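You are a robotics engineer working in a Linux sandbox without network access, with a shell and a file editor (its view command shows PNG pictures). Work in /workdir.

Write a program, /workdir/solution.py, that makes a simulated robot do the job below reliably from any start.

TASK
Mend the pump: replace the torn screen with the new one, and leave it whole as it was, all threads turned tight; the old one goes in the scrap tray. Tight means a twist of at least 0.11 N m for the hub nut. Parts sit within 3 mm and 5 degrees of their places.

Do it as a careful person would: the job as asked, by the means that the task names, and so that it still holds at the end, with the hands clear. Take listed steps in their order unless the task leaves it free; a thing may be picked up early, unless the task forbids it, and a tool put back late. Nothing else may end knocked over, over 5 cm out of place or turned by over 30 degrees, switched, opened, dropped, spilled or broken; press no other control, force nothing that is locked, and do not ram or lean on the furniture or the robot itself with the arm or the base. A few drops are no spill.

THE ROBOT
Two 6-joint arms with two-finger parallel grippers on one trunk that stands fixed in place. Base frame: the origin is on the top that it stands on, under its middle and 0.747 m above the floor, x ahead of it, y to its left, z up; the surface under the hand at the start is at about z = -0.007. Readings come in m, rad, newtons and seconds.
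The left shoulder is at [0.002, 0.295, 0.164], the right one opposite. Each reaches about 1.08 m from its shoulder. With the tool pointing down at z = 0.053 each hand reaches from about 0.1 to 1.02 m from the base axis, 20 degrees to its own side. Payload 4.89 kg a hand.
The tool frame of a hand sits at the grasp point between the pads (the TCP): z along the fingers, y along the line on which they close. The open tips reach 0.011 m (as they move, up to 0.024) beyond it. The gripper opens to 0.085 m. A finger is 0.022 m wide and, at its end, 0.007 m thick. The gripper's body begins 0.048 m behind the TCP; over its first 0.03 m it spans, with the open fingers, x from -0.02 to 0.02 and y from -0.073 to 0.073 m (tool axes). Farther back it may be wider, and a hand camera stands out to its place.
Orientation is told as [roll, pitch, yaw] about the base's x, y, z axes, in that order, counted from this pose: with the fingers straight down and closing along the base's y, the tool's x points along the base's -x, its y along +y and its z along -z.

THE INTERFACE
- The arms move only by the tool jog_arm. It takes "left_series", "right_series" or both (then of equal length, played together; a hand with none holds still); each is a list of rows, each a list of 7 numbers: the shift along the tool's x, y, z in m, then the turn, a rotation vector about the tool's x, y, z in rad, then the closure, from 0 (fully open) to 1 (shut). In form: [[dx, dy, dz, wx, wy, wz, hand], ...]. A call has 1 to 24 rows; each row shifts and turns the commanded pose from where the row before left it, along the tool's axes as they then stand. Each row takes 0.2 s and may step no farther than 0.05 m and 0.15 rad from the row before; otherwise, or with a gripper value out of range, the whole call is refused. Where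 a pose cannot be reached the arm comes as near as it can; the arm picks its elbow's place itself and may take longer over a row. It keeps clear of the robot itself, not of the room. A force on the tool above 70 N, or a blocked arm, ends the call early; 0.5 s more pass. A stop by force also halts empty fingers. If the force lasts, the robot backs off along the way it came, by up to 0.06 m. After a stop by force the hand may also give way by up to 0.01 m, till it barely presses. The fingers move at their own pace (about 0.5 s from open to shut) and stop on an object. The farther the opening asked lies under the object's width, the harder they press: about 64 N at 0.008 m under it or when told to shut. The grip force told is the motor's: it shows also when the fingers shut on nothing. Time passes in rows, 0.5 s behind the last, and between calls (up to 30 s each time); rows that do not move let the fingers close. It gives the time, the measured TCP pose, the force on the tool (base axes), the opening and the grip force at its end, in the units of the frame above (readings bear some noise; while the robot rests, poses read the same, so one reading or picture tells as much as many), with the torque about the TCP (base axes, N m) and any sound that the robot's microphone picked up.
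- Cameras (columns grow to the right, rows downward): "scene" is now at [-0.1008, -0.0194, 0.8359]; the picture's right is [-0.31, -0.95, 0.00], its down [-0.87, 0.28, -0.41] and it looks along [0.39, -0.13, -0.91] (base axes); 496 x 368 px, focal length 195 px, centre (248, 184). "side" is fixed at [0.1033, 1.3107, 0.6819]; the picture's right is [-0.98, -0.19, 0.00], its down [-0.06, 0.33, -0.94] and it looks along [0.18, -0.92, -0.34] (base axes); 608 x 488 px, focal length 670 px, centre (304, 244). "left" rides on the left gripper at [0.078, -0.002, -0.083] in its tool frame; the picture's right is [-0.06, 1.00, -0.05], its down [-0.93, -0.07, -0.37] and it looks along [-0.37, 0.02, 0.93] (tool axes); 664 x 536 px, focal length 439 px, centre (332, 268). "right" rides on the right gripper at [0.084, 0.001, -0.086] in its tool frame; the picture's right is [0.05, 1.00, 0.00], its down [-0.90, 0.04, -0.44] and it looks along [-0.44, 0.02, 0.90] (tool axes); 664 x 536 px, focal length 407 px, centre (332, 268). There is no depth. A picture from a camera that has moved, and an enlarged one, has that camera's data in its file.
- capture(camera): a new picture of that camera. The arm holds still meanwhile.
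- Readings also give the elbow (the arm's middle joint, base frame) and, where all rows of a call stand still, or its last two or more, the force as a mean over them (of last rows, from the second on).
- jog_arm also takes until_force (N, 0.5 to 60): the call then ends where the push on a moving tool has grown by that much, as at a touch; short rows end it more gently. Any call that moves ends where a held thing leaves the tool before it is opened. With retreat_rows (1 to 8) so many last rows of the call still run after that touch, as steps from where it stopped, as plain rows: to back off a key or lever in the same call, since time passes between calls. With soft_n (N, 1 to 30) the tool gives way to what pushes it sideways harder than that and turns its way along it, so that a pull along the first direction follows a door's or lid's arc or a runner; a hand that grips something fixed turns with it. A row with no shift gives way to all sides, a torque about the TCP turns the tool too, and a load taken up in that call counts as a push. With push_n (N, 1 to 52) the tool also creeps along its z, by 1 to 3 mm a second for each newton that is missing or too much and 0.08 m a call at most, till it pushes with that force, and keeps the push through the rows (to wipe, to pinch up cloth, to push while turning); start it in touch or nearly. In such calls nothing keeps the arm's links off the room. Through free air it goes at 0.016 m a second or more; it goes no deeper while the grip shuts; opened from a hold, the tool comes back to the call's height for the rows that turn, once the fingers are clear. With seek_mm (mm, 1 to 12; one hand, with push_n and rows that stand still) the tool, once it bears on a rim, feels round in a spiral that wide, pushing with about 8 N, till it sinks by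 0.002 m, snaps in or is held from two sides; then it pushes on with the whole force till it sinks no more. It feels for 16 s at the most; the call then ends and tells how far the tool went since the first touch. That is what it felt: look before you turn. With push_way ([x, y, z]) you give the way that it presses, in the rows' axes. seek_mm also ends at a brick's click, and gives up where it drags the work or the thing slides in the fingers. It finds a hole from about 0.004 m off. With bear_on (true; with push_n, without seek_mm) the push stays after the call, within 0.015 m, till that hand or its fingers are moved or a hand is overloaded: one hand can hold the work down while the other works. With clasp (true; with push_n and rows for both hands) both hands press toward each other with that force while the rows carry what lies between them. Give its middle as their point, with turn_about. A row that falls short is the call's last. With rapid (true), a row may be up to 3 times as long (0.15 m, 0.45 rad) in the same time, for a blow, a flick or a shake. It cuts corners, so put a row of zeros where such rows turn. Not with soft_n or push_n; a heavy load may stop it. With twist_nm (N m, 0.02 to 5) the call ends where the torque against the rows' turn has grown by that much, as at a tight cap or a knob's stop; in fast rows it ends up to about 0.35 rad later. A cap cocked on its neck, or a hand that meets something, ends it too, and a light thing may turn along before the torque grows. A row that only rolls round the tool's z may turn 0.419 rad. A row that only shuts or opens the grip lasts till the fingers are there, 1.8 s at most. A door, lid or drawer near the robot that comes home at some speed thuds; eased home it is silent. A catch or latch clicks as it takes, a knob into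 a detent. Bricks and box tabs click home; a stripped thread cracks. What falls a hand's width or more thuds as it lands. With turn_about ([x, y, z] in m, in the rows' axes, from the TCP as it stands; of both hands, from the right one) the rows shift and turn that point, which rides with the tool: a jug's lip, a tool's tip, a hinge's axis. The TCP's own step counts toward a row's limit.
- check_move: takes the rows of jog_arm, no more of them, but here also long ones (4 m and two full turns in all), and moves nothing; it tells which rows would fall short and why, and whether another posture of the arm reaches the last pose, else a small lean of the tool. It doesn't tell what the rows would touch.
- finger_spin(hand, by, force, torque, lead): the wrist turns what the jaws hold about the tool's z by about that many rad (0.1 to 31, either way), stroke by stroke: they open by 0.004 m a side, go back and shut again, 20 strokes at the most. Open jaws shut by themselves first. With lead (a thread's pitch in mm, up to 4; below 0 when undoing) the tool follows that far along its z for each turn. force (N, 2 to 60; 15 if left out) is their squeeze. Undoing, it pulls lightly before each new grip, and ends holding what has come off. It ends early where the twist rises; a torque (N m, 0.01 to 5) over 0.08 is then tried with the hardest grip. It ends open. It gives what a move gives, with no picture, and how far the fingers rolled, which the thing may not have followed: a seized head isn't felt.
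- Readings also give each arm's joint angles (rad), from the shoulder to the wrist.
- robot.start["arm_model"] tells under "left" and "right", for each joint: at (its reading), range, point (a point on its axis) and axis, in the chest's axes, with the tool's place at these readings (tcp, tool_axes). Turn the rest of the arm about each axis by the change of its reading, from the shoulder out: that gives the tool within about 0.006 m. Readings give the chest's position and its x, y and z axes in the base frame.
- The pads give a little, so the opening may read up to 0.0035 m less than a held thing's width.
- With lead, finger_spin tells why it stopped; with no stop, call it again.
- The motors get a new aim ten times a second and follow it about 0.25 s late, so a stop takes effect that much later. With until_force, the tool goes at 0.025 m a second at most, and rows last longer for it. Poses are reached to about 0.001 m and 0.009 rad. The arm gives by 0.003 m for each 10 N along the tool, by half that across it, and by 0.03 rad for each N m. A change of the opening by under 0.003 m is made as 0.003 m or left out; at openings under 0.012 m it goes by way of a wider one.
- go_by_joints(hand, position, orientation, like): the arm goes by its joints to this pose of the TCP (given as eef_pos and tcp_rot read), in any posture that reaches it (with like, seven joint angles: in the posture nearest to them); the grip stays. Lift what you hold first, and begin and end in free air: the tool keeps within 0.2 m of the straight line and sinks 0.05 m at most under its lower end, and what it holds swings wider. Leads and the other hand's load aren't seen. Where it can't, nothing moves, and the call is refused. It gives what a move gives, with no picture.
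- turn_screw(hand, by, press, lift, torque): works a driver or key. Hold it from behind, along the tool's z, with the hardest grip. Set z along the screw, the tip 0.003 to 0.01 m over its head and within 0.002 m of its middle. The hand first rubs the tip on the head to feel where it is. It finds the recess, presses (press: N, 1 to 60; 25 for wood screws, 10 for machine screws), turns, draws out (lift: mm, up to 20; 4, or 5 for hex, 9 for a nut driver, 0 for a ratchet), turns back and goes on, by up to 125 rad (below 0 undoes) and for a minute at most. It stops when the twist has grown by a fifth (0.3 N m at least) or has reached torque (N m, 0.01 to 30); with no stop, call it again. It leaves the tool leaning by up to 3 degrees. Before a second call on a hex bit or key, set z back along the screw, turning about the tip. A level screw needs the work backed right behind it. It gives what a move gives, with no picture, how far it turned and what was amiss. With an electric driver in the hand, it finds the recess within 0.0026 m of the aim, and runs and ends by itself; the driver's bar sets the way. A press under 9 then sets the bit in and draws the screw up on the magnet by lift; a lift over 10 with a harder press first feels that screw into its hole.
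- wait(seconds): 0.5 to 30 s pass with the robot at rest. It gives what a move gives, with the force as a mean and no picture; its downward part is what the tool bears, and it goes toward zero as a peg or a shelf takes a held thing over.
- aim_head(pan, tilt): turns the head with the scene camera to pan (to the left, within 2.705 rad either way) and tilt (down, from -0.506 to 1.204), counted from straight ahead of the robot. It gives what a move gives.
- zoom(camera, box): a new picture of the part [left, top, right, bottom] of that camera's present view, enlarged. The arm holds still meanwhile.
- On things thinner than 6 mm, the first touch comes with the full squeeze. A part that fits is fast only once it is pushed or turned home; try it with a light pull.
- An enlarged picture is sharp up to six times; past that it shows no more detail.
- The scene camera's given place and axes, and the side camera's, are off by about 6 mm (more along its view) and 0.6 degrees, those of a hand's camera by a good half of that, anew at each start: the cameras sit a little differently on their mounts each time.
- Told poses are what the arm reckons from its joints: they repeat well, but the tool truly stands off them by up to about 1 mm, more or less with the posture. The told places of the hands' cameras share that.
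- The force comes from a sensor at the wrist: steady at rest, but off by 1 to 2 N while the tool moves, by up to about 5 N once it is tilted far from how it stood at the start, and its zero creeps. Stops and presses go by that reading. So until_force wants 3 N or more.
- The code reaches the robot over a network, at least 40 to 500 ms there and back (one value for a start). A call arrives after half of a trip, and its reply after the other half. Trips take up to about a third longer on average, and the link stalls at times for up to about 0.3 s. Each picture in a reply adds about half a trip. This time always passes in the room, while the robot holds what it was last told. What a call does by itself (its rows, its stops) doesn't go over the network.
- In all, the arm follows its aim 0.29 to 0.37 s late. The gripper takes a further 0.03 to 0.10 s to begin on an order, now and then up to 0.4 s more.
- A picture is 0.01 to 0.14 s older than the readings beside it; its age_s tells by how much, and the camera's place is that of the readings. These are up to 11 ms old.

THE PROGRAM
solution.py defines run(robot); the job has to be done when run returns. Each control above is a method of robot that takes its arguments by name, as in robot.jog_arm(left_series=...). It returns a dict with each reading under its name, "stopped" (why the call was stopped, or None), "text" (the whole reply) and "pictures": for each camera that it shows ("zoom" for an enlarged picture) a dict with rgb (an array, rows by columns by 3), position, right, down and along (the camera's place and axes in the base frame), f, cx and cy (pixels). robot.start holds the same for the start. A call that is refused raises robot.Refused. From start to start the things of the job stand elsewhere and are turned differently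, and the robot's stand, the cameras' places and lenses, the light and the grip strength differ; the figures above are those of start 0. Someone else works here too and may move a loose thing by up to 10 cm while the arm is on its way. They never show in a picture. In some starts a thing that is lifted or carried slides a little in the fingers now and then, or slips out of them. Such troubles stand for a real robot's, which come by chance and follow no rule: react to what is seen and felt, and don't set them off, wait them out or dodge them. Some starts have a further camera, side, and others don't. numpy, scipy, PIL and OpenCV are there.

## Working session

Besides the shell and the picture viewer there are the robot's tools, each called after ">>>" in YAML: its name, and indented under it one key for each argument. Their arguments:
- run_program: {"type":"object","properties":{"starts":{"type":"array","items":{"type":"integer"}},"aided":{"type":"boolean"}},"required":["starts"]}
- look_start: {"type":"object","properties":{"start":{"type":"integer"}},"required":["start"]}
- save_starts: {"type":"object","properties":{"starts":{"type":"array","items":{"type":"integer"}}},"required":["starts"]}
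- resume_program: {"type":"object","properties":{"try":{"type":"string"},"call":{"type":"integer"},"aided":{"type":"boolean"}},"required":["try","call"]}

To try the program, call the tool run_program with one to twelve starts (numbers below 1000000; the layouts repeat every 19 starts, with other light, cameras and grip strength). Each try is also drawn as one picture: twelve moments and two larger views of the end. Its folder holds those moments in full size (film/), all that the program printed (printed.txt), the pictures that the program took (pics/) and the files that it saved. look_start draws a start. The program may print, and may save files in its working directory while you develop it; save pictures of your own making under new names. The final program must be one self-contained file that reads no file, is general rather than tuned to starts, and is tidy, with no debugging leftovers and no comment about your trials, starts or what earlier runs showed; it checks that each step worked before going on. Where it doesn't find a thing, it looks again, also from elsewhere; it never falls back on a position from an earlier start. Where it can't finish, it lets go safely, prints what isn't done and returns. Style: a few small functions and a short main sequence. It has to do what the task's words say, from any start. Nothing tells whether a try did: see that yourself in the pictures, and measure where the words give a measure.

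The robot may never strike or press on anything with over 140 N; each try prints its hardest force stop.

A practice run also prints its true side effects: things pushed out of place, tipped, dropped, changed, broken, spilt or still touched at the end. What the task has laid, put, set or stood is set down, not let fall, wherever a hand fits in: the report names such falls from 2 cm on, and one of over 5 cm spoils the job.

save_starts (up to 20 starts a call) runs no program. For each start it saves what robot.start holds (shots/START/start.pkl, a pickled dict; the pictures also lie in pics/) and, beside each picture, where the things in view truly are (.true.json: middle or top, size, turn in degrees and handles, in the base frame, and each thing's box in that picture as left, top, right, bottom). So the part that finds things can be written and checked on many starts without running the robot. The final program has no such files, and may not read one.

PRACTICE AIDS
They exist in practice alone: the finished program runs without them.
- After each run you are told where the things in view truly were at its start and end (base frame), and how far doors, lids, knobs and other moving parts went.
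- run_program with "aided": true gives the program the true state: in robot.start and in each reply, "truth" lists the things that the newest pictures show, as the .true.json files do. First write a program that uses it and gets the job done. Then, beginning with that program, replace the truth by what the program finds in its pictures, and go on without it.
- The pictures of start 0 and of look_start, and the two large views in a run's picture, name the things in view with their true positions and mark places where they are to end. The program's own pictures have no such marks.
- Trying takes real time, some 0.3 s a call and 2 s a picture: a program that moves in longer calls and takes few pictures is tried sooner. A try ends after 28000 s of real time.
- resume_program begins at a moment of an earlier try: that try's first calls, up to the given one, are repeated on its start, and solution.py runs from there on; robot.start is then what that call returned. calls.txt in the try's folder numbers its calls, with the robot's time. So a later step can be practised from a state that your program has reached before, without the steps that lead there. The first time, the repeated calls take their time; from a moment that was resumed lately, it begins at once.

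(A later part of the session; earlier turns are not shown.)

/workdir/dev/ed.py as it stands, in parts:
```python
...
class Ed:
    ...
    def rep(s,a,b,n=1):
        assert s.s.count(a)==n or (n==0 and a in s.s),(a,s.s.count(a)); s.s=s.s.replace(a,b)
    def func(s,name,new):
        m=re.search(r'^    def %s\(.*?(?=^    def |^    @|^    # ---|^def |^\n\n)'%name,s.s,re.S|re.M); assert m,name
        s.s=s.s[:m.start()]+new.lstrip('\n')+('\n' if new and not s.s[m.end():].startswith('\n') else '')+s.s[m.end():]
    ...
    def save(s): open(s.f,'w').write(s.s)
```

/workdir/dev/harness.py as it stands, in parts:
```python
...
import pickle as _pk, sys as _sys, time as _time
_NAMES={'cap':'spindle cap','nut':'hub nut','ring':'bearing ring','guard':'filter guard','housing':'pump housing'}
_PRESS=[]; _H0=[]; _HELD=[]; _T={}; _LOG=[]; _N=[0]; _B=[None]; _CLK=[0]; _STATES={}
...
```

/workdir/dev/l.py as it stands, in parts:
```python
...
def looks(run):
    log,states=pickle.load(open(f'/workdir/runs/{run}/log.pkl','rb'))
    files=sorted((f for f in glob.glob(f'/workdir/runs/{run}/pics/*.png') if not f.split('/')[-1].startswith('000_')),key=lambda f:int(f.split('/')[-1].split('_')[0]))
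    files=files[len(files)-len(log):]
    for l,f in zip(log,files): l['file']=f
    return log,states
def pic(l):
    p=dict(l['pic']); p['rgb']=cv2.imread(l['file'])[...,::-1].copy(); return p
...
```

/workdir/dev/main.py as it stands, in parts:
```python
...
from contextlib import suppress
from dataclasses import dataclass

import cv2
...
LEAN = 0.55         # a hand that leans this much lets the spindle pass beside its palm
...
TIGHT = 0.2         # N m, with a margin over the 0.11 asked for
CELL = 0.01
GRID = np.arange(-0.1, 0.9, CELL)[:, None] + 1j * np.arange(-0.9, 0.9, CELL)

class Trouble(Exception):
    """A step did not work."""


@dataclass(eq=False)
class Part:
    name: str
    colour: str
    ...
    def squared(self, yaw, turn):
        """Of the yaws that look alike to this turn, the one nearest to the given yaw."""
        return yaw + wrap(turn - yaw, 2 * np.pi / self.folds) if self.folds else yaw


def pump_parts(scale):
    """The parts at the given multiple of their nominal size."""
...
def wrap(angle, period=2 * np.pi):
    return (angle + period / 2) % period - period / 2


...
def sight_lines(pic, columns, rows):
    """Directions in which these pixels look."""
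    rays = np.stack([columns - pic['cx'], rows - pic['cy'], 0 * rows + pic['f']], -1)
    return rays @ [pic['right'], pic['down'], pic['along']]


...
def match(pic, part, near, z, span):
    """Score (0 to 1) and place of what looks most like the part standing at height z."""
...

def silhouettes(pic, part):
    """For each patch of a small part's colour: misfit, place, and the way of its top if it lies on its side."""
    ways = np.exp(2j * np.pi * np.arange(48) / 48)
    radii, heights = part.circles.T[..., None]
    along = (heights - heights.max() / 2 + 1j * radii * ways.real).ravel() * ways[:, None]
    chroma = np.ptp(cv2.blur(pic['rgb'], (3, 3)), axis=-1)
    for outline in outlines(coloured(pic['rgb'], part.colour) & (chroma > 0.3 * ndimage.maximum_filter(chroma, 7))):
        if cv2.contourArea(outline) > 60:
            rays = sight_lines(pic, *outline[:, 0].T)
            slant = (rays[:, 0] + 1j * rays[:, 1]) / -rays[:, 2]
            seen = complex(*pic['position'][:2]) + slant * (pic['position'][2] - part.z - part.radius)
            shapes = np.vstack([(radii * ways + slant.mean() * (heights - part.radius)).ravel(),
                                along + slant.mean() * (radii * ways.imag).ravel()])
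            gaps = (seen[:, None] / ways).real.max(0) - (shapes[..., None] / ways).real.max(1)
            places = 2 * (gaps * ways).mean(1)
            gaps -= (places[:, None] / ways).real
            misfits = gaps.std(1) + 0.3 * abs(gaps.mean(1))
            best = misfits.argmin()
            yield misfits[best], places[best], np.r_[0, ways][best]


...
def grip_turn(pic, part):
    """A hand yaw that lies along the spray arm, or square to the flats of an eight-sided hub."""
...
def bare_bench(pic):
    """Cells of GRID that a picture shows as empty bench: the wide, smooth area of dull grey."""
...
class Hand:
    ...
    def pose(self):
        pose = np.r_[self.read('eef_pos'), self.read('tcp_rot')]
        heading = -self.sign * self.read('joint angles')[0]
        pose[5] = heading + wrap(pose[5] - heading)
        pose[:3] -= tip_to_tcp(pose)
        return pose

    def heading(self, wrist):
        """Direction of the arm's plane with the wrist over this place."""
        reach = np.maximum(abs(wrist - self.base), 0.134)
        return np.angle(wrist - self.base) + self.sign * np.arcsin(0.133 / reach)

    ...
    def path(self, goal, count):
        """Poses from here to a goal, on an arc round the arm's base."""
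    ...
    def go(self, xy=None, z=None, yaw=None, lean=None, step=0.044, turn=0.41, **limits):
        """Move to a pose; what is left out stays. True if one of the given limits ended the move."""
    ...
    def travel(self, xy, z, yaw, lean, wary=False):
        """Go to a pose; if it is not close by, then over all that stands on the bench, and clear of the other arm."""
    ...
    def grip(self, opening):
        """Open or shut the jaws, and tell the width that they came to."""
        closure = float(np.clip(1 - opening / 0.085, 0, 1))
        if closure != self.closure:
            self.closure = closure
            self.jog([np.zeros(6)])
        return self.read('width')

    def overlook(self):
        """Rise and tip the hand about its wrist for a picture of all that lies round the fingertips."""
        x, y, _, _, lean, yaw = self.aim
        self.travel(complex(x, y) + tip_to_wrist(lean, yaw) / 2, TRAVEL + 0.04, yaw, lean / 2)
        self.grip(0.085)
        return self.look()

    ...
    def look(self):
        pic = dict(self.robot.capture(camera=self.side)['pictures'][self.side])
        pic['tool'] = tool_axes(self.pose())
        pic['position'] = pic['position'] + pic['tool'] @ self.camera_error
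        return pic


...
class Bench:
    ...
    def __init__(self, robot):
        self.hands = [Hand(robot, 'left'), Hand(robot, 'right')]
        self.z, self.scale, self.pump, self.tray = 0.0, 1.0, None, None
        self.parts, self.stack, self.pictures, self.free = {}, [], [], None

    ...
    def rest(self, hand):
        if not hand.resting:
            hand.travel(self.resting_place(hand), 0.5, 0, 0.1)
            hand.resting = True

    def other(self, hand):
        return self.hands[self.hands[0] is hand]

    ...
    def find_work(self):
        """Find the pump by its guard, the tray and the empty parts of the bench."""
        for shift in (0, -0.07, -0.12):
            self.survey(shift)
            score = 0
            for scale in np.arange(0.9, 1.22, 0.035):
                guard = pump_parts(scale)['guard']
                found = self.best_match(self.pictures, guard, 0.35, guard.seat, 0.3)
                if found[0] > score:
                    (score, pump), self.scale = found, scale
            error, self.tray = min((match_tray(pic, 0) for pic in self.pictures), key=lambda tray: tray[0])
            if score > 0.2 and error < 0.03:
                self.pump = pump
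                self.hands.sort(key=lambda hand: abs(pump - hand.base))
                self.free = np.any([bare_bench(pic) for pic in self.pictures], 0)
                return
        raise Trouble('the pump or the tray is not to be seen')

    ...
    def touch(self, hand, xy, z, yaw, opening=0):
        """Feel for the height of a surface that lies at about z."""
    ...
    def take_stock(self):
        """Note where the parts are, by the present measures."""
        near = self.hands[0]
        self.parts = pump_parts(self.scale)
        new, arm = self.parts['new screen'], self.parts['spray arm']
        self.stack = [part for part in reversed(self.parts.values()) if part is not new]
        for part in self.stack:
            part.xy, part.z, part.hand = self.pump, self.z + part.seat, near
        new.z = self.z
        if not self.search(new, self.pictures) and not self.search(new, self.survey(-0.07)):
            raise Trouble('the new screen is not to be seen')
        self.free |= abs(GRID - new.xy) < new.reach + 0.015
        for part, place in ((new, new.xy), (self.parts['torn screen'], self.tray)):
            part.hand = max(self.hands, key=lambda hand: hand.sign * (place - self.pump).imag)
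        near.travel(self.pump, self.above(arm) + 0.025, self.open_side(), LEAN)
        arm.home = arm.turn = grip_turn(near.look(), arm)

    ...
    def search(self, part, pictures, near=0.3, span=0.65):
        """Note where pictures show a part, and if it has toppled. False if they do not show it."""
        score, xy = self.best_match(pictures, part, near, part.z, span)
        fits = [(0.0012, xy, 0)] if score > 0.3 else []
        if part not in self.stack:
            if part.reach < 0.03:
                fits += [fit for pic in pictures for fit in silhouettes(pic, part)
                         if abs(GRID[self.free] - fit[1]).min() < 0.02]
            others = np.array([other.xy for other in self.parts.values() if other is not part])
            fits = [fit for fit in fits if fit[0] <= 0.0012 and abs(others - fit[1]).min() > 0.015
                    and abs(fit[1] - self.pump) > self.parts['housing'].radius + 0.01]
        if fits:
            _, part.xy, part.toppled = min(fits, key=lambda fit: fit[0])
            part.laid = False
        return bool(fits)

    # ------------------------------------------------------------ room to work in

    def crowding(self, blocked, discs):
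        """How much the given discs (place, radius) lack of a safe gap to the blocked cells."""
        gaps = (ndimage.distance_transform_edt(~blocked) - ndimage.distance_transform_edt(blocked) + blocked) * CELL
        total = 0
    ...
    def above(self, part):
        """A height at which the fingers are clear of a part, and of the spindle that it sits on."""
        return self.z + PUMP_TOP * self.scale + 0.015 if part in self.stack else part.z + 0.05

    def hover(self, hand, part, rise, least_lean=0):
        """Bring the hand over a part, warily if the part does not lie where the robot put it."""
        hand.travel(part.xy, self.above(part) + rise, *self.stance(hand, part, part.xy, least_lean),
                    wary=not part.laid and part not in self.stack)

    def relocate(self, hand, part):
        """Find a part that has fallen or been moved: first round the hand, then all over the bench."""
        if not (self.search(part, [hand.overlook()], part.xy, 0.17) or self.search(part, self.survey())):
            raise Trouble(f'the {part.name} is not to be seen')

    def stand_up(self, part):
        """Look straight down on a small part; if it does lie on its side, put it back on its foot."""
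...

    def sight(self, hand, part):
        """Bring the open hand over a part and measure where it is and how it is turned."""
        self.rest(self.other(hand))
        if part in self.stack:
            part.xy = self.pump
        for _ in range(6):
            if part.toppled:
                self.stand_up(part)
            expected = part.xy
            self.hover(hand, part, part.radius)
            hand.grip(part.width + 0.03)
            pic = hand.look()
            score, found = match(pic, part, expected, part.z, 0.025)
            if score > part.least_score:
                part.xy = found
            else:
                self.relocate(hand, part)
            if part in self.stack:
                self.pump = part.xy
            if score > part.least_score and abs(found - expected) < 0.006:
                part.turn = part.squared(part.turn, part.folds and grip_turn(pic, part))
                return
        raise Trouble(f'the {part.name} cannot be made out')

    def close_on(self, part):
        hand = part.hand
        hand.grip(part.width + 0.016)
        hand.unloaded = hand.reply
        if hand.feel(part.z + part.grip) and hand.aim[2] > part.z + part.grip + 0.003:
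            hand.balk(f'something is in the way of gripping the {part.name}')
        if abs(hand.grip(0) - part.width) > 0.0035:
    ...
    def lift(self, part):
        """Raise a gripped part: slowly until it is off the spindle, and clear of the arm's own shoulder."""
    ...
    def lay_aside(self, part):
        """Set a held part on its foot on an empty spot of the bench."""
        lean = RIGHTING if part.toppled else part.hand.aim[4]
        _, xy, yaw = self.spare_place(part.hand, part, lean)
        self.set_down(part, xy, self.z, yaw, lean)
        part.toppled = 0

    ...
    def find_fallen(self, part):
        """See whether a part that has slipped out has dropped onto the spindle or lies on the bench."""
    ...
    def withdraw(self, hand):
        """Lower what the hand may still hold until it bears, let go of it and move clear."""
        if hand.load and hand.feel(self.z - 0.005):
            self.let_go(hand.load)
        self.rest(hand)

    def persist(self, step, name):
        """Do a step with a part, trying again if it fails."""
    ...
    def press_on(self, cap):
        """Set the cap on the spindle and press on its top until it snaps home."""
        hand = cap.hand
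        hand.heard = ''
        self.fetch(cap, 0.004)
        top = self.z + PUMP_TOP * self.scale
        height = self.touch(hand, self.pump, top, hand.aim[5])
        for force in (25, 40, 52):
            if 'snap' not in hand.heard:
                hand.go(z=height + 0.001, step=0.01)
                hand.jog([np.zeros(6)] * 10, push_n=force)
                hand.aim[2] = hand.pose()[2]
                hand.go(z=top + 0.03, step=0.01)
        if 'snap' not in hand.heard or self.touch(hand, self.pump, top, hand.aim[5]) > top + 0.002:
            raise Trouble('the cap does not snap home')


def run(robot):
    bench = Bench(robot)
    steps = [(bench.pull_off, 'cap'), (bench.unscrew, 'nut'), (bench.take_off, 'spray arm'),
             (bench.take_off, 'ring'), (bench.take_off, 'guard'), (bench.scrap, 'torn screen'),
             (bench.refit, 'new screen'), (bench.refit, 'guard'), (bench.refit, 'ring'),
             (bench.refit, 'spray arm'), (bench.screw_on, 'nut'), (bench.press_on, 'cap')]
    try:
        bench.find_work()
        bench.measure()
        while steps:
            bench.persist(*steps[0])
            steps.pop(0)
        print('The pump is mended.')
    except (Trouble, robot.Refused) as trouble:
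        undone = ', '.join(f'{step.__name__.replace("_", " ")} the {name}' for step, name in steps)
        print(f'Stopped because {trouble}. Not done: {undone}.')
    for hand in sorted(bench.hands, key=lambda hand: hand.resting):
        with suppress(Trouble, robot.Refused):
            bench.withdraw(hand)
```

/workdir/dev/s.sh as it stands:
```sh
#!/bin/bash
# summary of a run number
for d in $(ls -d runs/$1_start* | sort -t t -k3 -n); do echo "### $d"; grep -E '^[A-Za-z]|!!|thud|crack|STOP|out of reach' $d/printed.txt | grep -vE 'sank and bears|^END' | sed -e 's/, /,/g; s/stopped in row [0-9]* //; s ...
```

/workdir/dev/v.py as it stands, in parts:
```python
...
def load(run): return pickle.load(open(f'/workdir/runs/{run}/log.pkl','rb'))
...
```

```bash
cd /workdir && cmp dev/main.py dev/main_044.py && cat dev/x_drop.py; echo -----; cat dev/x_cap.py; echo -----; cat dev/l.py; echo -----; cat dev/ed.py; echo ----; tail -22 dev/harness.py; cat runs/045_start82/pics/591_left.json
```

```text
def _test(b):
    p=b.stack[-1]; h=p.hand; rng=np.random.default_rng(SEED)
    class Done(Exception): pass
    def lift(part):
        if part in b.stack: b.stack.remove(part)
        dz=rng.uniform(0.04,0.13); h.go(z=h.aim[2]+dz,step=0.01); h.grip(part.width+0.004); h.robot.wait(seconds=1)
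        h.overlook()
        t=_tr(part.name); print('DROPPED',part.name,'%.3f'%dz,'off %.3f'%abs(complex(*t[0][:2])-b.pump),t)
        raise Done
    for k in range(8):
        b.lift=lift; b.choose_hand=lambda part:None
        try: ({'cap':b.pull_off,'nut':b.unscrew}.get(p.name,b.take_off) if k==0 else b.take_off)(p)
        except Done: pass
        del b.lift
        b.recover(p)
        b.fetch(p,0.017)
-----
def _test(b):
    def topple(p,turn):
        h=p.hand
        b.sight(h,p); yaw=h.aim[5]
        h.travel(p.xy,b.above(p),yaw,0); b.close_on(p); b.lift(p)
        _,xy,yaw=b.spare_place(h,p,RIGHTING); b.set_down(p,xy,b.z,yaw,1.15)
        print('TOPPLED',p.name,'top should point to',round(np.degrees(yaw)),_tr(p.name))
        b.relocate(h,p)
        if turn and p.toppled:
            h.travel(p.xy,b.above(p),yaw,0); b.close_on(p); b.lift(p); b.set_down(p,p.xy,b.z,h.heading(p.xy)+turn,0)
            print('TURNED',p.name,'top should point to',round(np.degrees(wrap(h.aim[5]))),_tr(p.name))
            b.relocate(h,p)
        b.sight(h,p); print('AFTER',_tr(p.name))
    for n,t in (('cap',0),('cap',2.7),('cap',-1.5)):
        try: topple(b.parts[n],t)
        except Trouble as tr: print('TROUBLE',tr); b.recover(b.parts[n])
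-----
"""helpers: load looks of a harness run"""
import pickle, glob, re, sys, numpy as np, cv2
sys.path.insert(0,'/workdir/dev')
def looks(run):
    log,states=pickle.load(open(f'/workdir/runs/{run}/log.pkl','rb'))
    files=sorted((f for f in glob.glob(f'/workdir/runs/{run}/pics/*.png') if not f.split('/')[-1].startswith('000_')),key=lambda f:int(f.split('/')[-1].split('_')[0]))
    files=files[len(files)-len(log):]
    for l,f in zip(log,files): l['file']=f
    return log,states
def pic(l):
    p=dict(l['pic']); p['rgb']=cv2.imread(l['file'])[...,::-1].copy(); return p
def mont(ims,cols,out):
    h=max(i.shape[0] for i in ims); w=max(i.shape[1] for i in ims)
    M=np.zeros((h*((len(ims)+cols-1)//cols),w*cols,3),'u1')
    for k,i in enumerate(ims): M[k//cols*h:k//cols*h+i.shape[0],k%cols*w:k%cols*w+i.shape[1]]=i
    cv2.imwrite(out,M[...,::-1])
-----
"""tiny editing helpers for dev/main.py"""
import re
class Ed:
    def __init__(s,f='/workdir/dev/main.py'): s.f=f; s.s=open(f).read()
    def rep(s,a,b,n=1):
        assert s.s.count(a)==n or (n==0 and a in s.s),(a,s.s.count(a)); s.s=s.s.replace(a,b)
    def func(s,name,new):
        m=re.search(r'^    def %s\(.*?(?=^    def |^    @|^    # ---|^def |^\n\n)'%name,s.s,re.S|re.M); assert m,name
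        s.s=s.s[:m.start()]+new.lstrip('\n')+('\n' if new and not s.s[m.end():].startswith('\n') else '')+s.s[m.end():]
    def top(s,name,new):
        m=re.search(r'^def %s\(.*?(?=^\n\n|\Z)'%name,s.s,re.S|re.M); assert m,name
        s.s=s.s[:m.start()]+new.lstrip('\n')+s.s[m.end():]
    def save(s): open(s.f,'w').write(s.s)
----
for _n in 'persist find_work measure calibrate touch find_fallen search spare_place close_on stand_up lift thread_on set_down sight_tray let_go'.split(): _trace(Bench,_n)
_trace(Hand,'feel')
_st=Bench.strokes
def _s(s,nut,way):
    for e in _st(s,nut,way):
        try: yield e
        finally:
            h=nut.hand; print('     stroke',_N[0],'z %.4f'%h.pose()[2],'F',h.read('contact_force').tolist(),'Tz',h.read('torque')[2],'w',h.read('width'),_tr('nut'))
Bench.strokes=_s
_init=Bench.__init__
def _i(s,r): _init(s,r); _B[0]=s
Bench.__init__=_i
_run=run
def run(robot):
    try: _run(_Robot(robot))
    finally:
        _pk.dump((_LOG,_STATES),open('log.pkl','wb'))
        try:
            H=_tr('housing'); sc=_T['pump housing']['size'][2]/0.154
            print('FINAL housing moved %.1f mm %d deg;'%(1e3*np.hypot(*(np.array(H[0])-_H0[0][0])[:2]),(H[1]-_H0[0][1]+180)%360-180),*['%s(%.0f,%.1f,%d,%d)'%(n,1e3*np.hypot(*(np.array(_tr(n)[0])-H[0])[:2]),1e3*(_tr(n)[3]-H[3]-p.seat),(_tr(n)[1]-H[1]+180)%360-180,_tr(n)[2]) for n,p in pump_parts(sc).items() if n not in('housing','torn screen') and _tr(n)])
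        except Exception as e: print('FINAL ?',e)
        print('END t',_CLK[0]); print(' '*2600)
{"position": [0.3605, 0.1262, 0.1586], "right": [-0.2709, 0.9622, 0.029], "down": [0.8855, 0.2372, 0.3995], "along": [0.3775, 0.1339, -0.9162], "f": 502.1, "cx": 332.0, "cy": 268.0, "age_s": 0.044}
```

```bash
cd /workdir && cat > dev/t_inv.py <<'E'
import sys,glob,json,dataclasses; sys.path.insert(0,'dev')
from l import *; from main import *
def both(p,sc,near,z):
    cap=pump_parts(sc)['cap']
    out=[match(p,cap,near,z,0.025)[0]]
    for r in (0.0035,0.004,0.0045):
        inv=dataclasses.replace(cap,circles=sc*np.array([(0.0104,0.02),(r,0.02),(0.0104,0.007)]))
        out.append(match(p,inv,near,z,0.025)[0])
    inv=dataclasses.replace(cap,circles=sc*np.array([(0.0104,0.02),(0.004,0.02)]))
    out.append(match(p,inv,near,z,0.025)[0])
    return np.round(out,2)
R=[]
for d in sorted(glob.glob('runs/0[34][04]_start*')):
    try: log,_=looks(d.split('/')[1])
    except Exception as e: continue
    for l in log:
        for name,near,z,span,s,xy,sc in l.get('m',[]):
            if name=='cap' and span==0.025 and z<0.05 and s>0.3:
                r=both(pic(l),sc,near,z); R.append(r); print(d,l['n'],r,l['truth'].get('spindle cap',{}).get('tilt'))
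R=np.array(R); print((R[:,1:]/R[:,:1]).max(0))
j=json.load(open('runs/045_start82/pics/591_left.json')); p={k:np.array(v) for k,v in j.items()}; p['rgb']=cv2.imread('runs/045_start82/pics/591_left.png')[...,::-1].copy()
ray=sight_lines(p,np.array(315.),np.array(300.)); q=p['position']+ray*(0.015-p['position'][2])/ray[2]
print('inverted',q,both(p,0.93,complex(*q[:2]),-0.001))
E
python3 dev/t_inv.py
```

```text
runs/030_start43 314 [0.65 0.54 0.51 0.48 0.51] 0
runs/030_start43 335 [0.5  0.43 0.43 0.45 0.33] 90
runs/034_start41 643 [0.59 0.51 0.49 0.47 0.47] 0
runs/034_start44 541 [0.62 0.54 0.51 0.47 0.5 ] 0
runs/034_start45 565 [0.61 0.52 0.51 0.5  0.5 ] 0
runs/034_start46 569 [0.58 0.48 0.47 0.46 0.44] 0
runs/034_start47 522 [0.61 0.53 0.53 0.56 0.49] 0
runs/034_start48 491 [0.68 0.53 0.53 0.51 0.52] 0
runs/034_start50 541 [0.61 0.51 0.51 0.5  0.52] 0
runs/034_start52 612 [0.66 0.52 0.52 0.51 0.52] 0
runs/034_start53 502 [0.62 0.51 0.5  0.47 0.48] 0
runs/040_start42 533 [0.61 0.49 0.49 0.47 0.48] 0
runs/040_start49 501 [0.56 0.52 0.51 0.51 0.51] 0
runs/040_start51 504 [0.62 0.52 0.48 0.47 0.47] 0
runs/040_start54 641 [0.66 0.52 0.51 0.5  0.51] 0
runs/040_start56 527 [0.64 0.52 0.51 0.48 0.49] 0
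runs/040_start57 616 [0.58 0.53 0.52 0.49 0.51] 0
runs/040_start58 549 [0.67 0.53 0.53 0.53 0.59] 0
runs/040_start59 526 [0.58 0.51 0.5  0.49 0.49] 0
runs/040_start60 564 [0.65 0.54 0.52 0.5  0.5 ] 0
runs/040_start61 557 [0.57 0.5  0.49 0.49 0.49] 0
runs/040_start62 557 [0.68 0.57 0.56 0.54 0.55] 0
runs/044_start55 566 [0.62 0.48 0.48 0.46 0.46] 0
runs/044_start61 519 [0.59 0.5  0.49 0.49 0.49] 0
runs/044_start63 558 [0.65 0.55 0.52 0.48 0.51] 0
runs/044_start64 526 [0.55 0.51 0.48 0.45 0.47] 0
runs/044_start65 489 [0.61 0.48 0.49 0.48 0.49] 0
runs/044_start66 532 [0.64 0.54 0.52 0.48 0.52] 0
runs/044_start67 541 [0.67 0.52 0.53 0.51 0.52] 0
runs/044_start68 529 [0.58 0.51 0.49 0.46 0.48] 0
runs/044_start69 524 [0.62 0.52 0.51 0.49 0.49] 0
runs/044_start70 563 [0.62 0.52 0.5  0.47 0.48] 0
runs/044_start71 512 [0.66 0.52 0.51 0.49 0.5 ] 0
runs/044_start72 513 [0.63 0.53 0.5  0.48 0.48] 0
[0.92857143 0.91071429 0.91803279 0.91071429]
inverted [0.43185661 0.14495104 0.015     ] [0.33 0.52 0.63 0.62 0.8 ]
```

```bash
cd /workdir && python3 - <<'E'
import sys; sys.path.insert(0,'dev')
from ed import Ed
e=Ed()
e.rep("from dataclasses import dataclass\n","from dataclasses import dataclass, replace\n")
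e.rep("CELL = 0.01\n","SHIFTS = (0, 0.28j, -0.07, -0.12)   # of the viewpoints over the bench: ahead, and (imaginary) outward\nCELL = 0.01\n")
e.rep('''    """A step did not work."""
''','''    """A step did not work."""


class Missing(Exception):
    """A thing is not to be seen from anywhere."""
''')
e.rep('''def silhouettes(pic, part):''','''def match_bore(pic, cap):
    """Score and place of what looks most like the cap standing on its head."""
    top = cap.circles[:, 1].max()
    upturned = replace(cap, circles=np.array([(cap.radius, top), (0.39 * cap.radius, top)]))
    return match(pic, upturned, cap.xy, cap.z, 0.025)


def silhouettes(pic, part):''')
e.rep("self.parts, self.stack, self.pictures, self.free = {}, [], [], None","self.parts, self.stack, self.pictures, self.free = {}, [], [], np.zeros(GRID.shape, bool)")
e.func('survey','''
    def survey(self, shift=0):
        """Take pictures of the whole bench from above, and note its empty parts."""
        self.pictures = []
        for hand in sorted(self.hands, key=lambda hand: hand.aim[2]):
            self.rest(hand)
        for hand in self.hands:
            for x, y, lean in ((0.44, 0.27, 0.1), (0.4, 0.28, 0.5), (0.38, 0.08, 0.5), (0.33, 0.1, 0)):
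                hand.go(x + shift.real + 1j * hand.sign * (y + shift.imag), 0.5, 0, lean)
                self.pictures.append(hand.look())
                self.free |= bare_bench(self.pictures[-1])
            self.rest(hand)
        return self.pictures
''')
e.rep('''        """Find the pump by its guard, the tray and the empty parts of the bench."""
        for shift in (0, -0.07, -0.12):''','''        """Find the pump by its guard, and the tray."""
        for shift in SHIFTS:''')
e.rep("                self.free = np.any([bare_bench(pic) for pic in self.pictures], 0)\n","")
e.rep("raise Trouble('the pump or the tray is not to be seen')","raise Missing('the pump or the tray is not to be seen')")
e.rep('''        if not self.search(new, self.pictures) and not self.search(new, self.survey(-0.07)):
            raise Trouble('the new screen is not to be seen')
''','''        if not self.search(new, self.pictures):
            self.comb(new)
''')
e.rep('''        return bool(fits)
''','''        return bool(fits)

    def comb(self, part):
        """Look for a part all over the bench, from one set of viewpoints after the other."""
        if not any(self.search(part, self.survey(shift)) for shift in SHIFTS):
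            raise Missing(f'the {part.name} is not to be seen')
''')
e.func('relocate','''
    def relocate(self, hand, part):
        """Find a part that has fallen or been moved: first round the hand, then all over the bench."""
        if not self.search(part, [hand.overlook()], part.xy, 0.17):
            self.comb(part)
''')
e.func('stand_up','''
    def tip_over(self, part):
        """Take a toppled part from above and lay it down with a leaning hand, which raises its top."""
        ahead = part.hand.heading(part.xy)
        yaw = ahead + np.clip(wrap(np.angle(-part.toppled) - ahead), -2.9, 2.9)
        part.hand.travel(part.xy, self.above(part), yaw, 0, wary=True)
        self.close_on(part)
        self.lift(part)
        self.lay_aside(part)

    def stand_up(self, part):
        """Look straight down on a small part, and tip it over for as long as it lies on its side."""
        hand = part.hand
        for _ in range(4):
            self.hover(hand, part, 0.03, LEAN)
            hand.grip(0.085)
            if not self.search(part, [hand.look()], part.xy, 0.03):
                self.relocate(hand, part)
            if not part.toppled:
                return
            self.tip_over(part)
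        raise Trouble(f'the {part.name} does not stay on its foot')
''')
e.func('sight','''
    def sight(self, hand, part):
        """Bring the open hand over a part and measure where it is and how it is turned."""
        self.rest(self.other(hand))
        if part in self.stack:
            part.xy = self.pump
        for _ in range(6):
            if part.toppled:
                self.stand_up(part)
            expected = part.xy
            self.hover(hand, part, part.radius)
            hand.grip(part.width + 0.03)
            pic = hand.look()
            score, found = match(pic, part, expected, part.z, 0.025)
            bore_score, bore = match_bore(pic, part) if part.name == 'cap' and part not in self.stack else (0, 0)
            if bore_score > max(1.3 * score, 0.5):
                part.xy, part.toppled = bore, -np.exp(1j * hand.aim[5])
                self.tip_over(part)
                continue
            if score > part.least_score:
                part.xy = found
            else:
                self.relocate(hand, part)
            if part in self.stack:
                self.pump = part.xy
            if score > part.least_score and abs(found - expected) < 0.006:
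                part.turn = part.squared(part.turn, part.folds and grip_turn(pic, part))
                return
        raise Trouble(f'the {part.name} cannot be made out')
''')
e.rep('''        height = self.touch(hand, self.pump, top, hand.aim[5])
        for force''','''        height = self.touch(hand, self.pump, top, hand.aim[5])
        if height < top - 0.005:
            self.stack.remove(cap)
            self.find_fallen(cap)
            raise Trouble('it did not stay on the spindle')
        for force''')
e.rep("except (Trouble, robot.Refused) as trouble:","except (Trouble, Missing, robot.Refused) as trouble:")
e.save()
E
sed -i "s/close_on stand_up lift/close_on stand_up tip_over lift/" dev/harness.py
awk 'length>120{print FILENAME": "FNR": "length}' dev/main.py; diff dev/main_044.py dev/main.py | grep -c '^[<>]'; python3 dev/mk.py
```

```text
85
```

>>> run_program:
  starts: [81,82]
  aided: true

```text
start 81: the program ran to its end; ended at 916 s after 581 calls; force stops 0; side effects: none; picture: runs/046_start81/film.png
truly, at the start (base frame, m): pump housing middle [0.289, 0.062, 0.076], turned -82.0 degrees; new screen middle [0.262, 0.293, 0.007], turned 145.0 degrees; filter guard middle [0.288, 0.062, 0.084], turned -82.0 degrees; spray arm middle [0.288, 0.062, 0.116], turned -82.0 degrees; hub nut middle [0.288, 0.062, 0.134], turned 9.0 degrees; spindle cap middle [0.288, 0.062, 0.154], turned -82.0 degrees; torn screen middle [0.288, 0.062, 0.066], turned -82.0 degrees; scrap tray top [0.181, -0.212, 0.002], turned -90.0 degrees; soda can middle [0.562, 0.424, 0.059], turned 76.0 degrees; leaflet middle [0.526, 0.04, 0.125], turned -80.0 degrees; honey jar middle [0.322, 0.482, 0.046], turned 118.0 degrees
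truly, at the end (base frame, m): pump housing middle [0.289, 0.062, 0.076], turned -82.0 degrees; new screen middle [0.289, 0.061, 0.066], turned 48.0 degrees; filter guard middle [0.288, 0.062, 0.084], turned -82.0 degrees; spray arm middle [0.288, 0.061, 0.116], turned -82.0 degrees; hub nut middle [0.288, 0.062, 0.134], turned -175.0 degrees; spindle cap middle [0.288, 0.062, 0.154], turned -79.0 degrees; torn screen middle [0.182, -0.214, 0.011], turned 6.0 degrees; scrap tray top [0.181, -0.212, 0.002], turned -90.0 degrees

start 82: the program ran to its end; ended at 1008 s after 582 calls; force stops 0; side effects: none; picture: runs/046_start82/film.png
truly, at the start (base frame, m): pump housing middle [0.154, 0.099, 0.07], turned -89.0 degrees; new screen middle [0.321, 0.325, 0.003], turned -47.0 degrees; filter guard middle [0.153, 0.099, 0.078], turned -89.0 degrees; spray arm middle [0.153, 0.099, 0.11], turned -89.0 degrees; torn screen middle [0.153, 0.099, 0.061], turned -89.0 degrees; leaflet middle [0.56, 0.138, 0.121], turned -77.0 degrees
truly, at the end (base frame, m): pump housing middle [0.154, 0.099, 0.07], turned -89.0 degrees; new screen middle [0.153, 0.099, 0.061], turned -154.0 degrees; filter guard middle [0.153, 0.099, 0.078], turned -90.0 degrees; spray arm middle [0.153, 0.099, 0.11], turned -89.0 degrees; hub nut middle [0.153, 0.099, 0.127], turned 168.0 degrees; spindle cap middle [0.153, 0.099, 0.147], turned -93.0 degrees; torn screen middle [0.254, -0.12, 0.007], turned 12.0 degrees; scrap tray top [0.252, -0.121, -0.001], turned -82.0 degrees
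```

```bash
cd /workdir && dev/s.sh 046; for s in 81 82; do echo "#### $s"; sed -n '/press_on/,$p' runs/046_start$s/printed.txt | grep -v '^    feel' | sed 's/, /,/g' | cut -c1-210 | head -50; done
```

```text
### runs/046_start81
   !! SLID 194 spray arm [0.5,1.0,-168.8,0.0] tcp z 0.3018
   | STOP 194 (right hand): the held thing left the tool
spray arm: it slipped out of the fingers
   !! SLID 249 guard [0.5,-0.6,-6.8,1.0] tcp z 0.3372
   !! SLID 318 new screen [0.2,0.8,-4.3,2.0] tcp z 0.2041
The pump is mended.
FINAL housing moved 0.0 mm 0 deg; cap(1,0.1,3,0) nut(1,0.7,-93,0) spray arm(1,0.3,0,0) ring(1,-0.3,-11,0) guard(1,0.0,0,0) new screen(1,0.6,130,0)
### runs/046_start82
   !! SLID 172 nut [-1.6,0.3,4.5,0.0] tcp z 0.333
   !! SLID 232 guard [1.0,-0.2,-8.0,1.0] tcp z 0.3368
   !! MOVED 310 filter guard [0.192,0.64,0.004] -> [0.107,0.676,0.004] -23.0 0
guard: the jaws did not shut on the guard
The pump is mended.
FINAL housing moved 0.0 mm 0 deg; cap(1,-0.2,-4,0) nut(1,-0.0,-103,0) spray arm(1,0.1,0,0) ring(1,0.1,-2,0) guard(1,-0.0,-1,0) new screen(1,0.1,-65,0)
#### 81
== call 537 t 844.3 press_on ('cap',)
     match 544 nut span 0.025 score 0.53 (0.2872,0.0633) err mm (-0.8+1.3j) dz -0.3
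     turn nut 27.0 err -0.5
     match 550 cap span 0.025 score 0.67 (0.5101,0.5700) err mm (-0.9-0j) dz -0.7
     match 550 cap span 0.025 score 0.54 (0.5074,0.5700) err mm (-3.6+0j) dz -0.7
  close_on 555 cap left None pose [0.5107,0.57,-0.0001,0.0,0.0,-0.042] F [0.1,-0.5,0.7] Tz -0.02 w 0.0209 76.8 ([0.511,0.57,0.008],-24.0,0,-0.002)
  lift 557 cap left None pose [0.5096,0.5696,0.3107,0.0,0.0,-0.042] F [0.4,-1.2,0.1] Tz -0.04 w 0.0209 48.0 ([0.509,0.569,0.319],-24.0,0,0.309)
     match 561 cap span 0.02 score 0.45 (0.2858,0.0636) err mm (-1.2+0.6j) dz -0.1
     match 561 cap span 0.02 score 0.50 (0.2871,0.0618) err mm (0.1-1.2j) dz -3.1
     match 561 cap span 0.02 score 0.51 (0.2884,0.0598) err mm (1.4-3.2j) dz -6.1
     match 561 cap span 0.02 score 0.51 (0.2897,0.0578) err mm (2.7-5.2j) dz -9.1
   | 564 the left tool went since the first touch: [0.0011,-0.0008,0.0001]
   | STOP 564 stopped in row 2 (left hand): it sank and bears again,or is held from two sides; the commanded pose is now the measured one
  thread_on 565 cap left None pose [0.2886,0.0613,0.1468,-0.005,0.002,-1.006] F [0.0,-0.5,1.7] Tz -0.02 w 0.0209 47.6 ([0.289,0.061,0.155],-80.0,0,0.145)
  let_go 567 cap left None pose [0.289,0.0613,0.1786,-0.005,0.002,-1.006] F [0.4,-0.9,0.2] Tz -0.04 w 0.0372 0.1 ([0.288,0.062,0.155],-79.0,0,0.145)
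  touch 572  left 0.1643230475846508 pose [0.287,0.0633,0.1942,0.001,-0.002,-1.005] F [0.5,-0.8,0.0] Tz -0.03 w 0.0 59.9 
   | 574 heard: snap
  touch 579  left 0.1632230475846508 pose [0.2871,0.0632,0.193,0.001,-0.004,-1.005] F [0.3,-0.4,-0.2] Tz -0.03 w 0.0 59.6 
The pump is mended.
FINAL housing moved 0.0 mm 0 deg; cap(1,0.1,3,0) nut(1,0.7,-93,0) spray arm(1,0.3,0,0) ring(1,-0.3,-11,0) guard(1,0.0,0,0) new screen(1,0.6,130,0)
END t 915.6
                                                                                                                                                                                                                  
#### 82
== call 543 t 941.3 press_on ('cap',)
     match 550 nut span 0.025 score 0.47 (0.1532,0.0996) err mm (0.2+0.6j) dz 0.1
     turn nut 5.1 err -5.4
     match 556 cap span 0.025 score 0.56 (0.3612,0.2203) err mm (1.2+0.3j) dz -0.4
     match 556 cap span 0.025 score 0.43 (0.3583,0.2209) err mm (-1.7+0.9j) dz -0.4
  close_on 560 cap left None pose [0.3617,0.22,-0.0033,-0.002,-0.003,-0.227] F [1.1,0.2,0.7] Tz 0.0 w 0.02 92.6 ([0.36,0.22,0.004],-32.0,0,-0.005)
  lift 562 cap left None pose [0.361,0.2206,0.3096,-0.002,-0.003,-0.227] F [0.9,0.1,-0.1] Tz 0.0 w 0.02 32.8 ([0.359,0.221,0.317],-32.0,0,0.308)
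     match 566 cap span 0.02 score 0.36 (0.1533,0.1000) err mm (1.3-1j) dz -0.3
     match 566 cap span 0.02 score 0.40 (0.1539,0.0987) err mm (1.9-2.3j) dz -3.3
     match 566 cap span 0.02 score 0.44 (0.1546,0.0959) err mm (2.6-5.1j) dz -6.3
     match 566 cap span 0.02 score 0.45 (0.1553,0.0935) err mm (3.3-7.5j) dz -9.3
   | 569 the left tool went since the first touch: [0.0001,-0.0019,-0.0091]
   | 569 heard: snap
   | STOP 569 stopped in row 2 (left hand): it sank and bears again,or is held from two sides; the commanded pose is now the measured one
  thread_on 570 cap left None pose [0.1531,0.097,0.1388,0.009,0.004,-1.285] F [0.5,-0.1,1.1] Tz 0.03 w 0.02 32.8 ([0.153,0.099,0.147],-93.0,1,0.137)
  let_go 572 cap left None pose [0.1529,0.0971,0.1714,0.009,0.002,-1.285] F [0.8,0.1,0.4] Tz -0.01 w 0.0368 0.1 ([0.153,0.099,0.147],-93.0,0,0.137)
  touch 577  left 0.15649999999999997 pose [0.1537,0.0997,0.1862,0.002,0.0,-1.285] F [0.7,-0.3,0.0] Tz -0.01 w 0.0 73.7 
  touch 580  left 0.15639999999999998 pose [0.1537,0.0996,0.1863,0.002,0.0,-1.285] F [0.8,0.0,0.2] Tz 0.0 w 0.0 74.2 
The pump is mended.
FINAL housing moved 0.0 mm 0 deg; cap(1,-0.2,-4,0) nut(1,-0.0,-103,0) spray arm(1,0.1,0,0) ring(1,0.1,-2,0) guard(1,-0.0,-1,0) new screen(1,0.1,-65,0)
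END t 1007.8
                                                                                                                                                                                                                  
```

```bash
cd /workdir && grep capture runs/045_start82/calls.txt | tail -6; cat > dev/x_fallen.py <<'E'
def _test(b):
    cap=b.parts['cap']
    for h in b.hands: h.aim=h.pose(); h.aim[3]=0
    h=cap.hand; h.aim[4]=0; h.closure=0.0; h.resting=False; h.load=cap; cap.laid=False
    b.persist(b.press_on,'cap'); print('Cap is on.')
    for h in b.hands: b.withdraw(h)
E
python3 dev/mk.py 046_start81 537 1 dev/x_fallen.py
```

```text
505 888.0 s capture
511 896.5 s capture
523 912.8 s capture
528 919.4 s capture
537 940.4 s capture
547 957.7 s capture
```

>>> resume_program:
  try: "045_start81"
  call: 611
  aided: true

```text
start 81: the program ran to its end; ended at 1064 s after 103 calls; force stops 0; side effects: none; picture: runs/047_start81/film.png
truly, at the start (base frame, m): pump housing middle [0.289, 0.062, 0.076], turned -82.0 degrees; new screen middle [0.262, 0.293, 0.007], turned 145.0 degrees; filter guard middle [0.288, 0.062, 0.084], turned -82.0 degrees; spray arm middle [0.288, 0.062, 0.116], turned -82.0 degrees; hub nut middle [0.288, 0.062, 0.134], turned 9.0 degrees; spindle cap middle [0.288, 0.062, 0.154], turned -82.0 degrees; torn screen middle [0.288, 0.062, 0.066], turned -82.0 degrees; scrap tray top [0.181, -0.212, 0.002], turned -90.0 degrees; soda can middle [0.562, 0.424, 0.059], turned 76.0 degrees; leaflet middle [0.526, 0.04, 0.125], turned -80.0 degrees; honey jar middle [0.322, 0.482, 0.046], turned 118.0 degrees
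truly, at the end (base frame, m): pump housing middle [0.289, 0.062, 0.076], turned -82.0 degrees; new screen middle [0.289, 0.061, 0.066], turned 45.0 degrees; filter guard middle [0.289, 0.062, 0.084], turned -82.0 degrees; spray arm middle [0.288, 0.062, 0.116], turned -81.0 degrees; hub nut middle [0.288, 0.062, 0.134], turned -175.0 degrees; spindle cap middle [0.288, 0.061, 0.155], turned -143.0 degrees; torn screen middle [0.182, -0.213, 0.011], turned 7.0 degrees; scrap tray top [0.181, -0.212, 0.002], turned -90.0 degrees
```

```bash
cd /workdir && sed 's/, /,/g' runs/047_start81/printed.txt | grep -v '^    feel' | cut -c1-200 | head -60; python3 dev/mk.py 046_start82 543 1 dev/x_fallen.py
```

```text
== call 537 t 907.4 press_on ('cap',)
  let_go 539 cap left None pose [0.5097,0.5697,0.3494,-0.002,0.003,-0.033] F [0.5,-1.4,0.0] Tz -0.03 w 0.0363 0.1 ([0.323,0.539,0.008],31.0,0,-0.002)
     match 542 cap span 0.17 score 0.23 (0.5458,0.4431) err mm (222.8-95.9j) dz -0.7
  search 542 cap left False (0.5097,0.5697) toppled 0 ([0.323,0.539,0.008],31.0,0,-0.002)
     sil 562 cap 1.86 (0.6480,-0.1708) lying -67
     sil 562 cap 1.67 (0.5769,-0.0808) upright
     sil 562 cap 1.80 (0.6120,-0.0880) upright
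  search 562 cap left False (0.5097,0.5697) toppled 0 ([0.323,0.539,0.008],31.0,0,-0.002)
     sil 580 cap 0.45 (0.3184,0.5388) upright
     sil 580 cap 0.56 (0.3173,0.5385) upright
     sil 580 cap 1.61 (0.3656,0.7496) lying -172
     sil 580 cap 1.91 (0.7718,-0.0024) lying 90
     sil 580 cap 1.97 (0.7030,0.0222) lying 90
  search 580 cap left True (0.3168,0.5383) toppled 0 ([0.323,0.539,0.008],31.0,0,-0.002)
  find_fallen 580 cap left None pose [0.441,0.2693,0.4993,0.0,0.107,0.004] F [0.8,-0.5,0.3] Tz -0.04 w 0.0851 0.0 ([0.323,0.539,0.008],31.0,0,-0.002)
     match 584 nut span 0.025 score 0.55 (0.2873,0.0628) err mm (-0.7+0.8j) dz -0.3
     turn nut 27.2 err -0.3
     match 593 cap span 0.025 score 0.68 (0.3222,0.5389) err mm (-0.8-0.1j) dz -0.7
     match 593 cap span 0.025 score 0.55 (0.3213,0.5399) err mm (-1.7+0.9j) dz -0.7
   !! MOVED 594 honey jar [0.322,0.482,0.046] -> [0.331,0.476,0.046] 119.0 0
cap: something is in the way of gripping the cap
     match 602 nut span 0.025 score 0.53 (0.2875,0.0630) err mm (-0.5+1j) dz -0.3
     turn nut 26.9 err -0.6
     match 611 cap span 0.025 score 0.73 (0.3230,0.5373) err mm (-0-1.7j) dz -0.7
     match 611 cap span 0.025 score 0.58 (0.3239,0.5362) err mm (0.9-2.8j) dz -0.7
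  close_on 616 cap left None pose [0.3232,0.5381,-0.0002,-0.002,0.55,2.035] F [0.4,-0.4,0.9] Tz -0.06 w 0.0209 77.2 ([0.324,0.539,0.008],31.0,0,-0.002)
  lift 618 cap left None pose [0.3239,0.5379,0.3107,-0.002,0.55,2.035] F [0.4,-0.3,-0.7] Tz -0.08 w 0.0209 48.0 ([0.324,0.538,0.319],31.0,0,0.309)
     match 622 cap span 0.02 score 0.56 (0.2874,0.0624) err mm (-0.6+0.4j) dz 0.2
     match 622 cap span 0.02 score 0.60 (0.2878,0.0617) err mm (-0.2-0.3j) dz -2.8
     match 622 cap span 0.02 score 0.61 (0.2879,0.0614) err mm (-0.1-0.6j) dz -5.8
     match 622 cap span 0.02 score 0.56 (0.2881,0.0611) err mm (0.1-0.9j) dz -8.8
  thread_on 623 cap left None pose [0.2875,0.0621,0.1465,-0.002,0.55,-1.135] F [1.1,-1.5,3.7] Tz 0.02 w 0.0205 45.8 ([0.288,0.061,0.155],-143.0,3,0.145)
  let_go 625 cap left None pose [0.2876,0.063,0.1777,-0.002,0.548,-1.134] F [0.8,-1.4,0.5] Tz -0.02 w 0.0363 0.1 ([0.288,0.061,0.155],-143.0,0,0.145)
  touch 631  left 0.16410000000000002 pose [0.2875,0.0627,0.1943,0.002,0.0,-1.131] F [0.5,-0.8,0.3] Tz -0.05 w 0.0 54.9 
   | 634 heard: snap
  touch 638  left 0.16410000000000002 pose [0.2875,0.063,0.194,0.002,0.0,-1.131] F [0.2,-0.9,-0.2] Tz -0.03 w 0.0 54.5 
Cap is on.
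FINAL housing moved 0.0 mm 0 deg; cap(1,1.1,-61,0) nut(1,0.7,-93,0) spray arm(1,0.3,1,0) ring(1,-0.3,-11,0) guard(0,0.0,0,0) new screen(1,0.6,127,0)
END t 1063.7
                                                                                                                                                                                                        
```

>>> resume_program:
  try: "045_start82"
  call: 523
  aided: true

```text
start 82: the program crashed; ended at 1130 s after 150 calls; force stops 0; side effects: none; picture: runs/048_start82/film.png
truly, at the start (base frame, m): pump housing middle [0.154, 0.099, 0.07], turned -89.0 degrees; new screen middle [0.321, 0.325, 0.003], turned -47.0 degrees; filter guard middle [0.153, 0.099, 0.078], turned -89.0 degrees; spray arm middle [0.153, 0.099, 0.11], turned -89.0 degrees; torn screen middle [0.153, 0.099, 0.061], turned -89.0 degrees; leaflet middle [0.56, 0.138, 0.121], turned -77.0 degrees
truly, at the end (base frame, m): pump housing middle [0.154, 0.099, 0.07], turned -89.0 degrees; new screen middle [0.153, 0.099, 0.061], turned -153.0 degrees; filter guard middle [0.153, 0.099, 0.078], turned -89.0 degrees; spray arm middle [0.153, 0.099, 0.11], turned -90.0 degrees; hub nut middle [0.153, 0.099, 0.127], turned 169.0 degrees; spindle cap middle [0.198, 0.087, 0.065], turned -29.0 degrees; torn screen middle [0.254, -0.12, 0.007], turned 13.0 degrees; scrap tray top [0.252, -0.121, -0.001], turned -82.0 degrees
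                                                                                                                                                                                                                                                                                                                                                                                                                                                                                                                                                                                                                                                                                                                                                                                                                                                                                                                                                                                                                                                                                                                                                                                                                                                   
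Traceback (most recent call last):
  File "solution.py", line 1098, in run
    try: _run(_Robot(robot))
         ~~~~^^^^^^^^^^^^^^^
  File "solution.py", line 1116, in _run
    _test(b)
    ~~~~~^^^
  File "solution.py", line 1123, in _test
    b.persist(b.press_on,'cap'); print('Cap is on.')
    ~~~~~~~~~^^^^^^^^^^^^^^^^^^
  File "solution.py", line 1071, in g
    t0=_time.process_time(); r=f(s,*a,**k)
                               ~^^^^^^^^^^
  File "solution.py", line 800, in persist
    return step(part)
  File "solution.py", line 967, in press_on
    self.find_fallen(cap)
    ~~~~~~~~~~~~~~~~^^^^^
  File "solution.py", line 1071, in g
    t0=_time.process_time(); r=f(s,*a,**k)
                               ~^^^^^^^^^^
  File "solution.py", line 775, in find_fallen
    self.relocate(part.hand, part)
    ~~~~~~~~~~~~~^^^^^^^^^^^^^^^^^
  File "solution.py", line 634, in relocate
    self.comb(part)
    ~~~~~~~~~^^^^^^
  File "solution.py", line 555, in comb
    raise Missing(f'the {part.name} is not to be seen')
<run_path>.Missing: the cap is not to be seen
```

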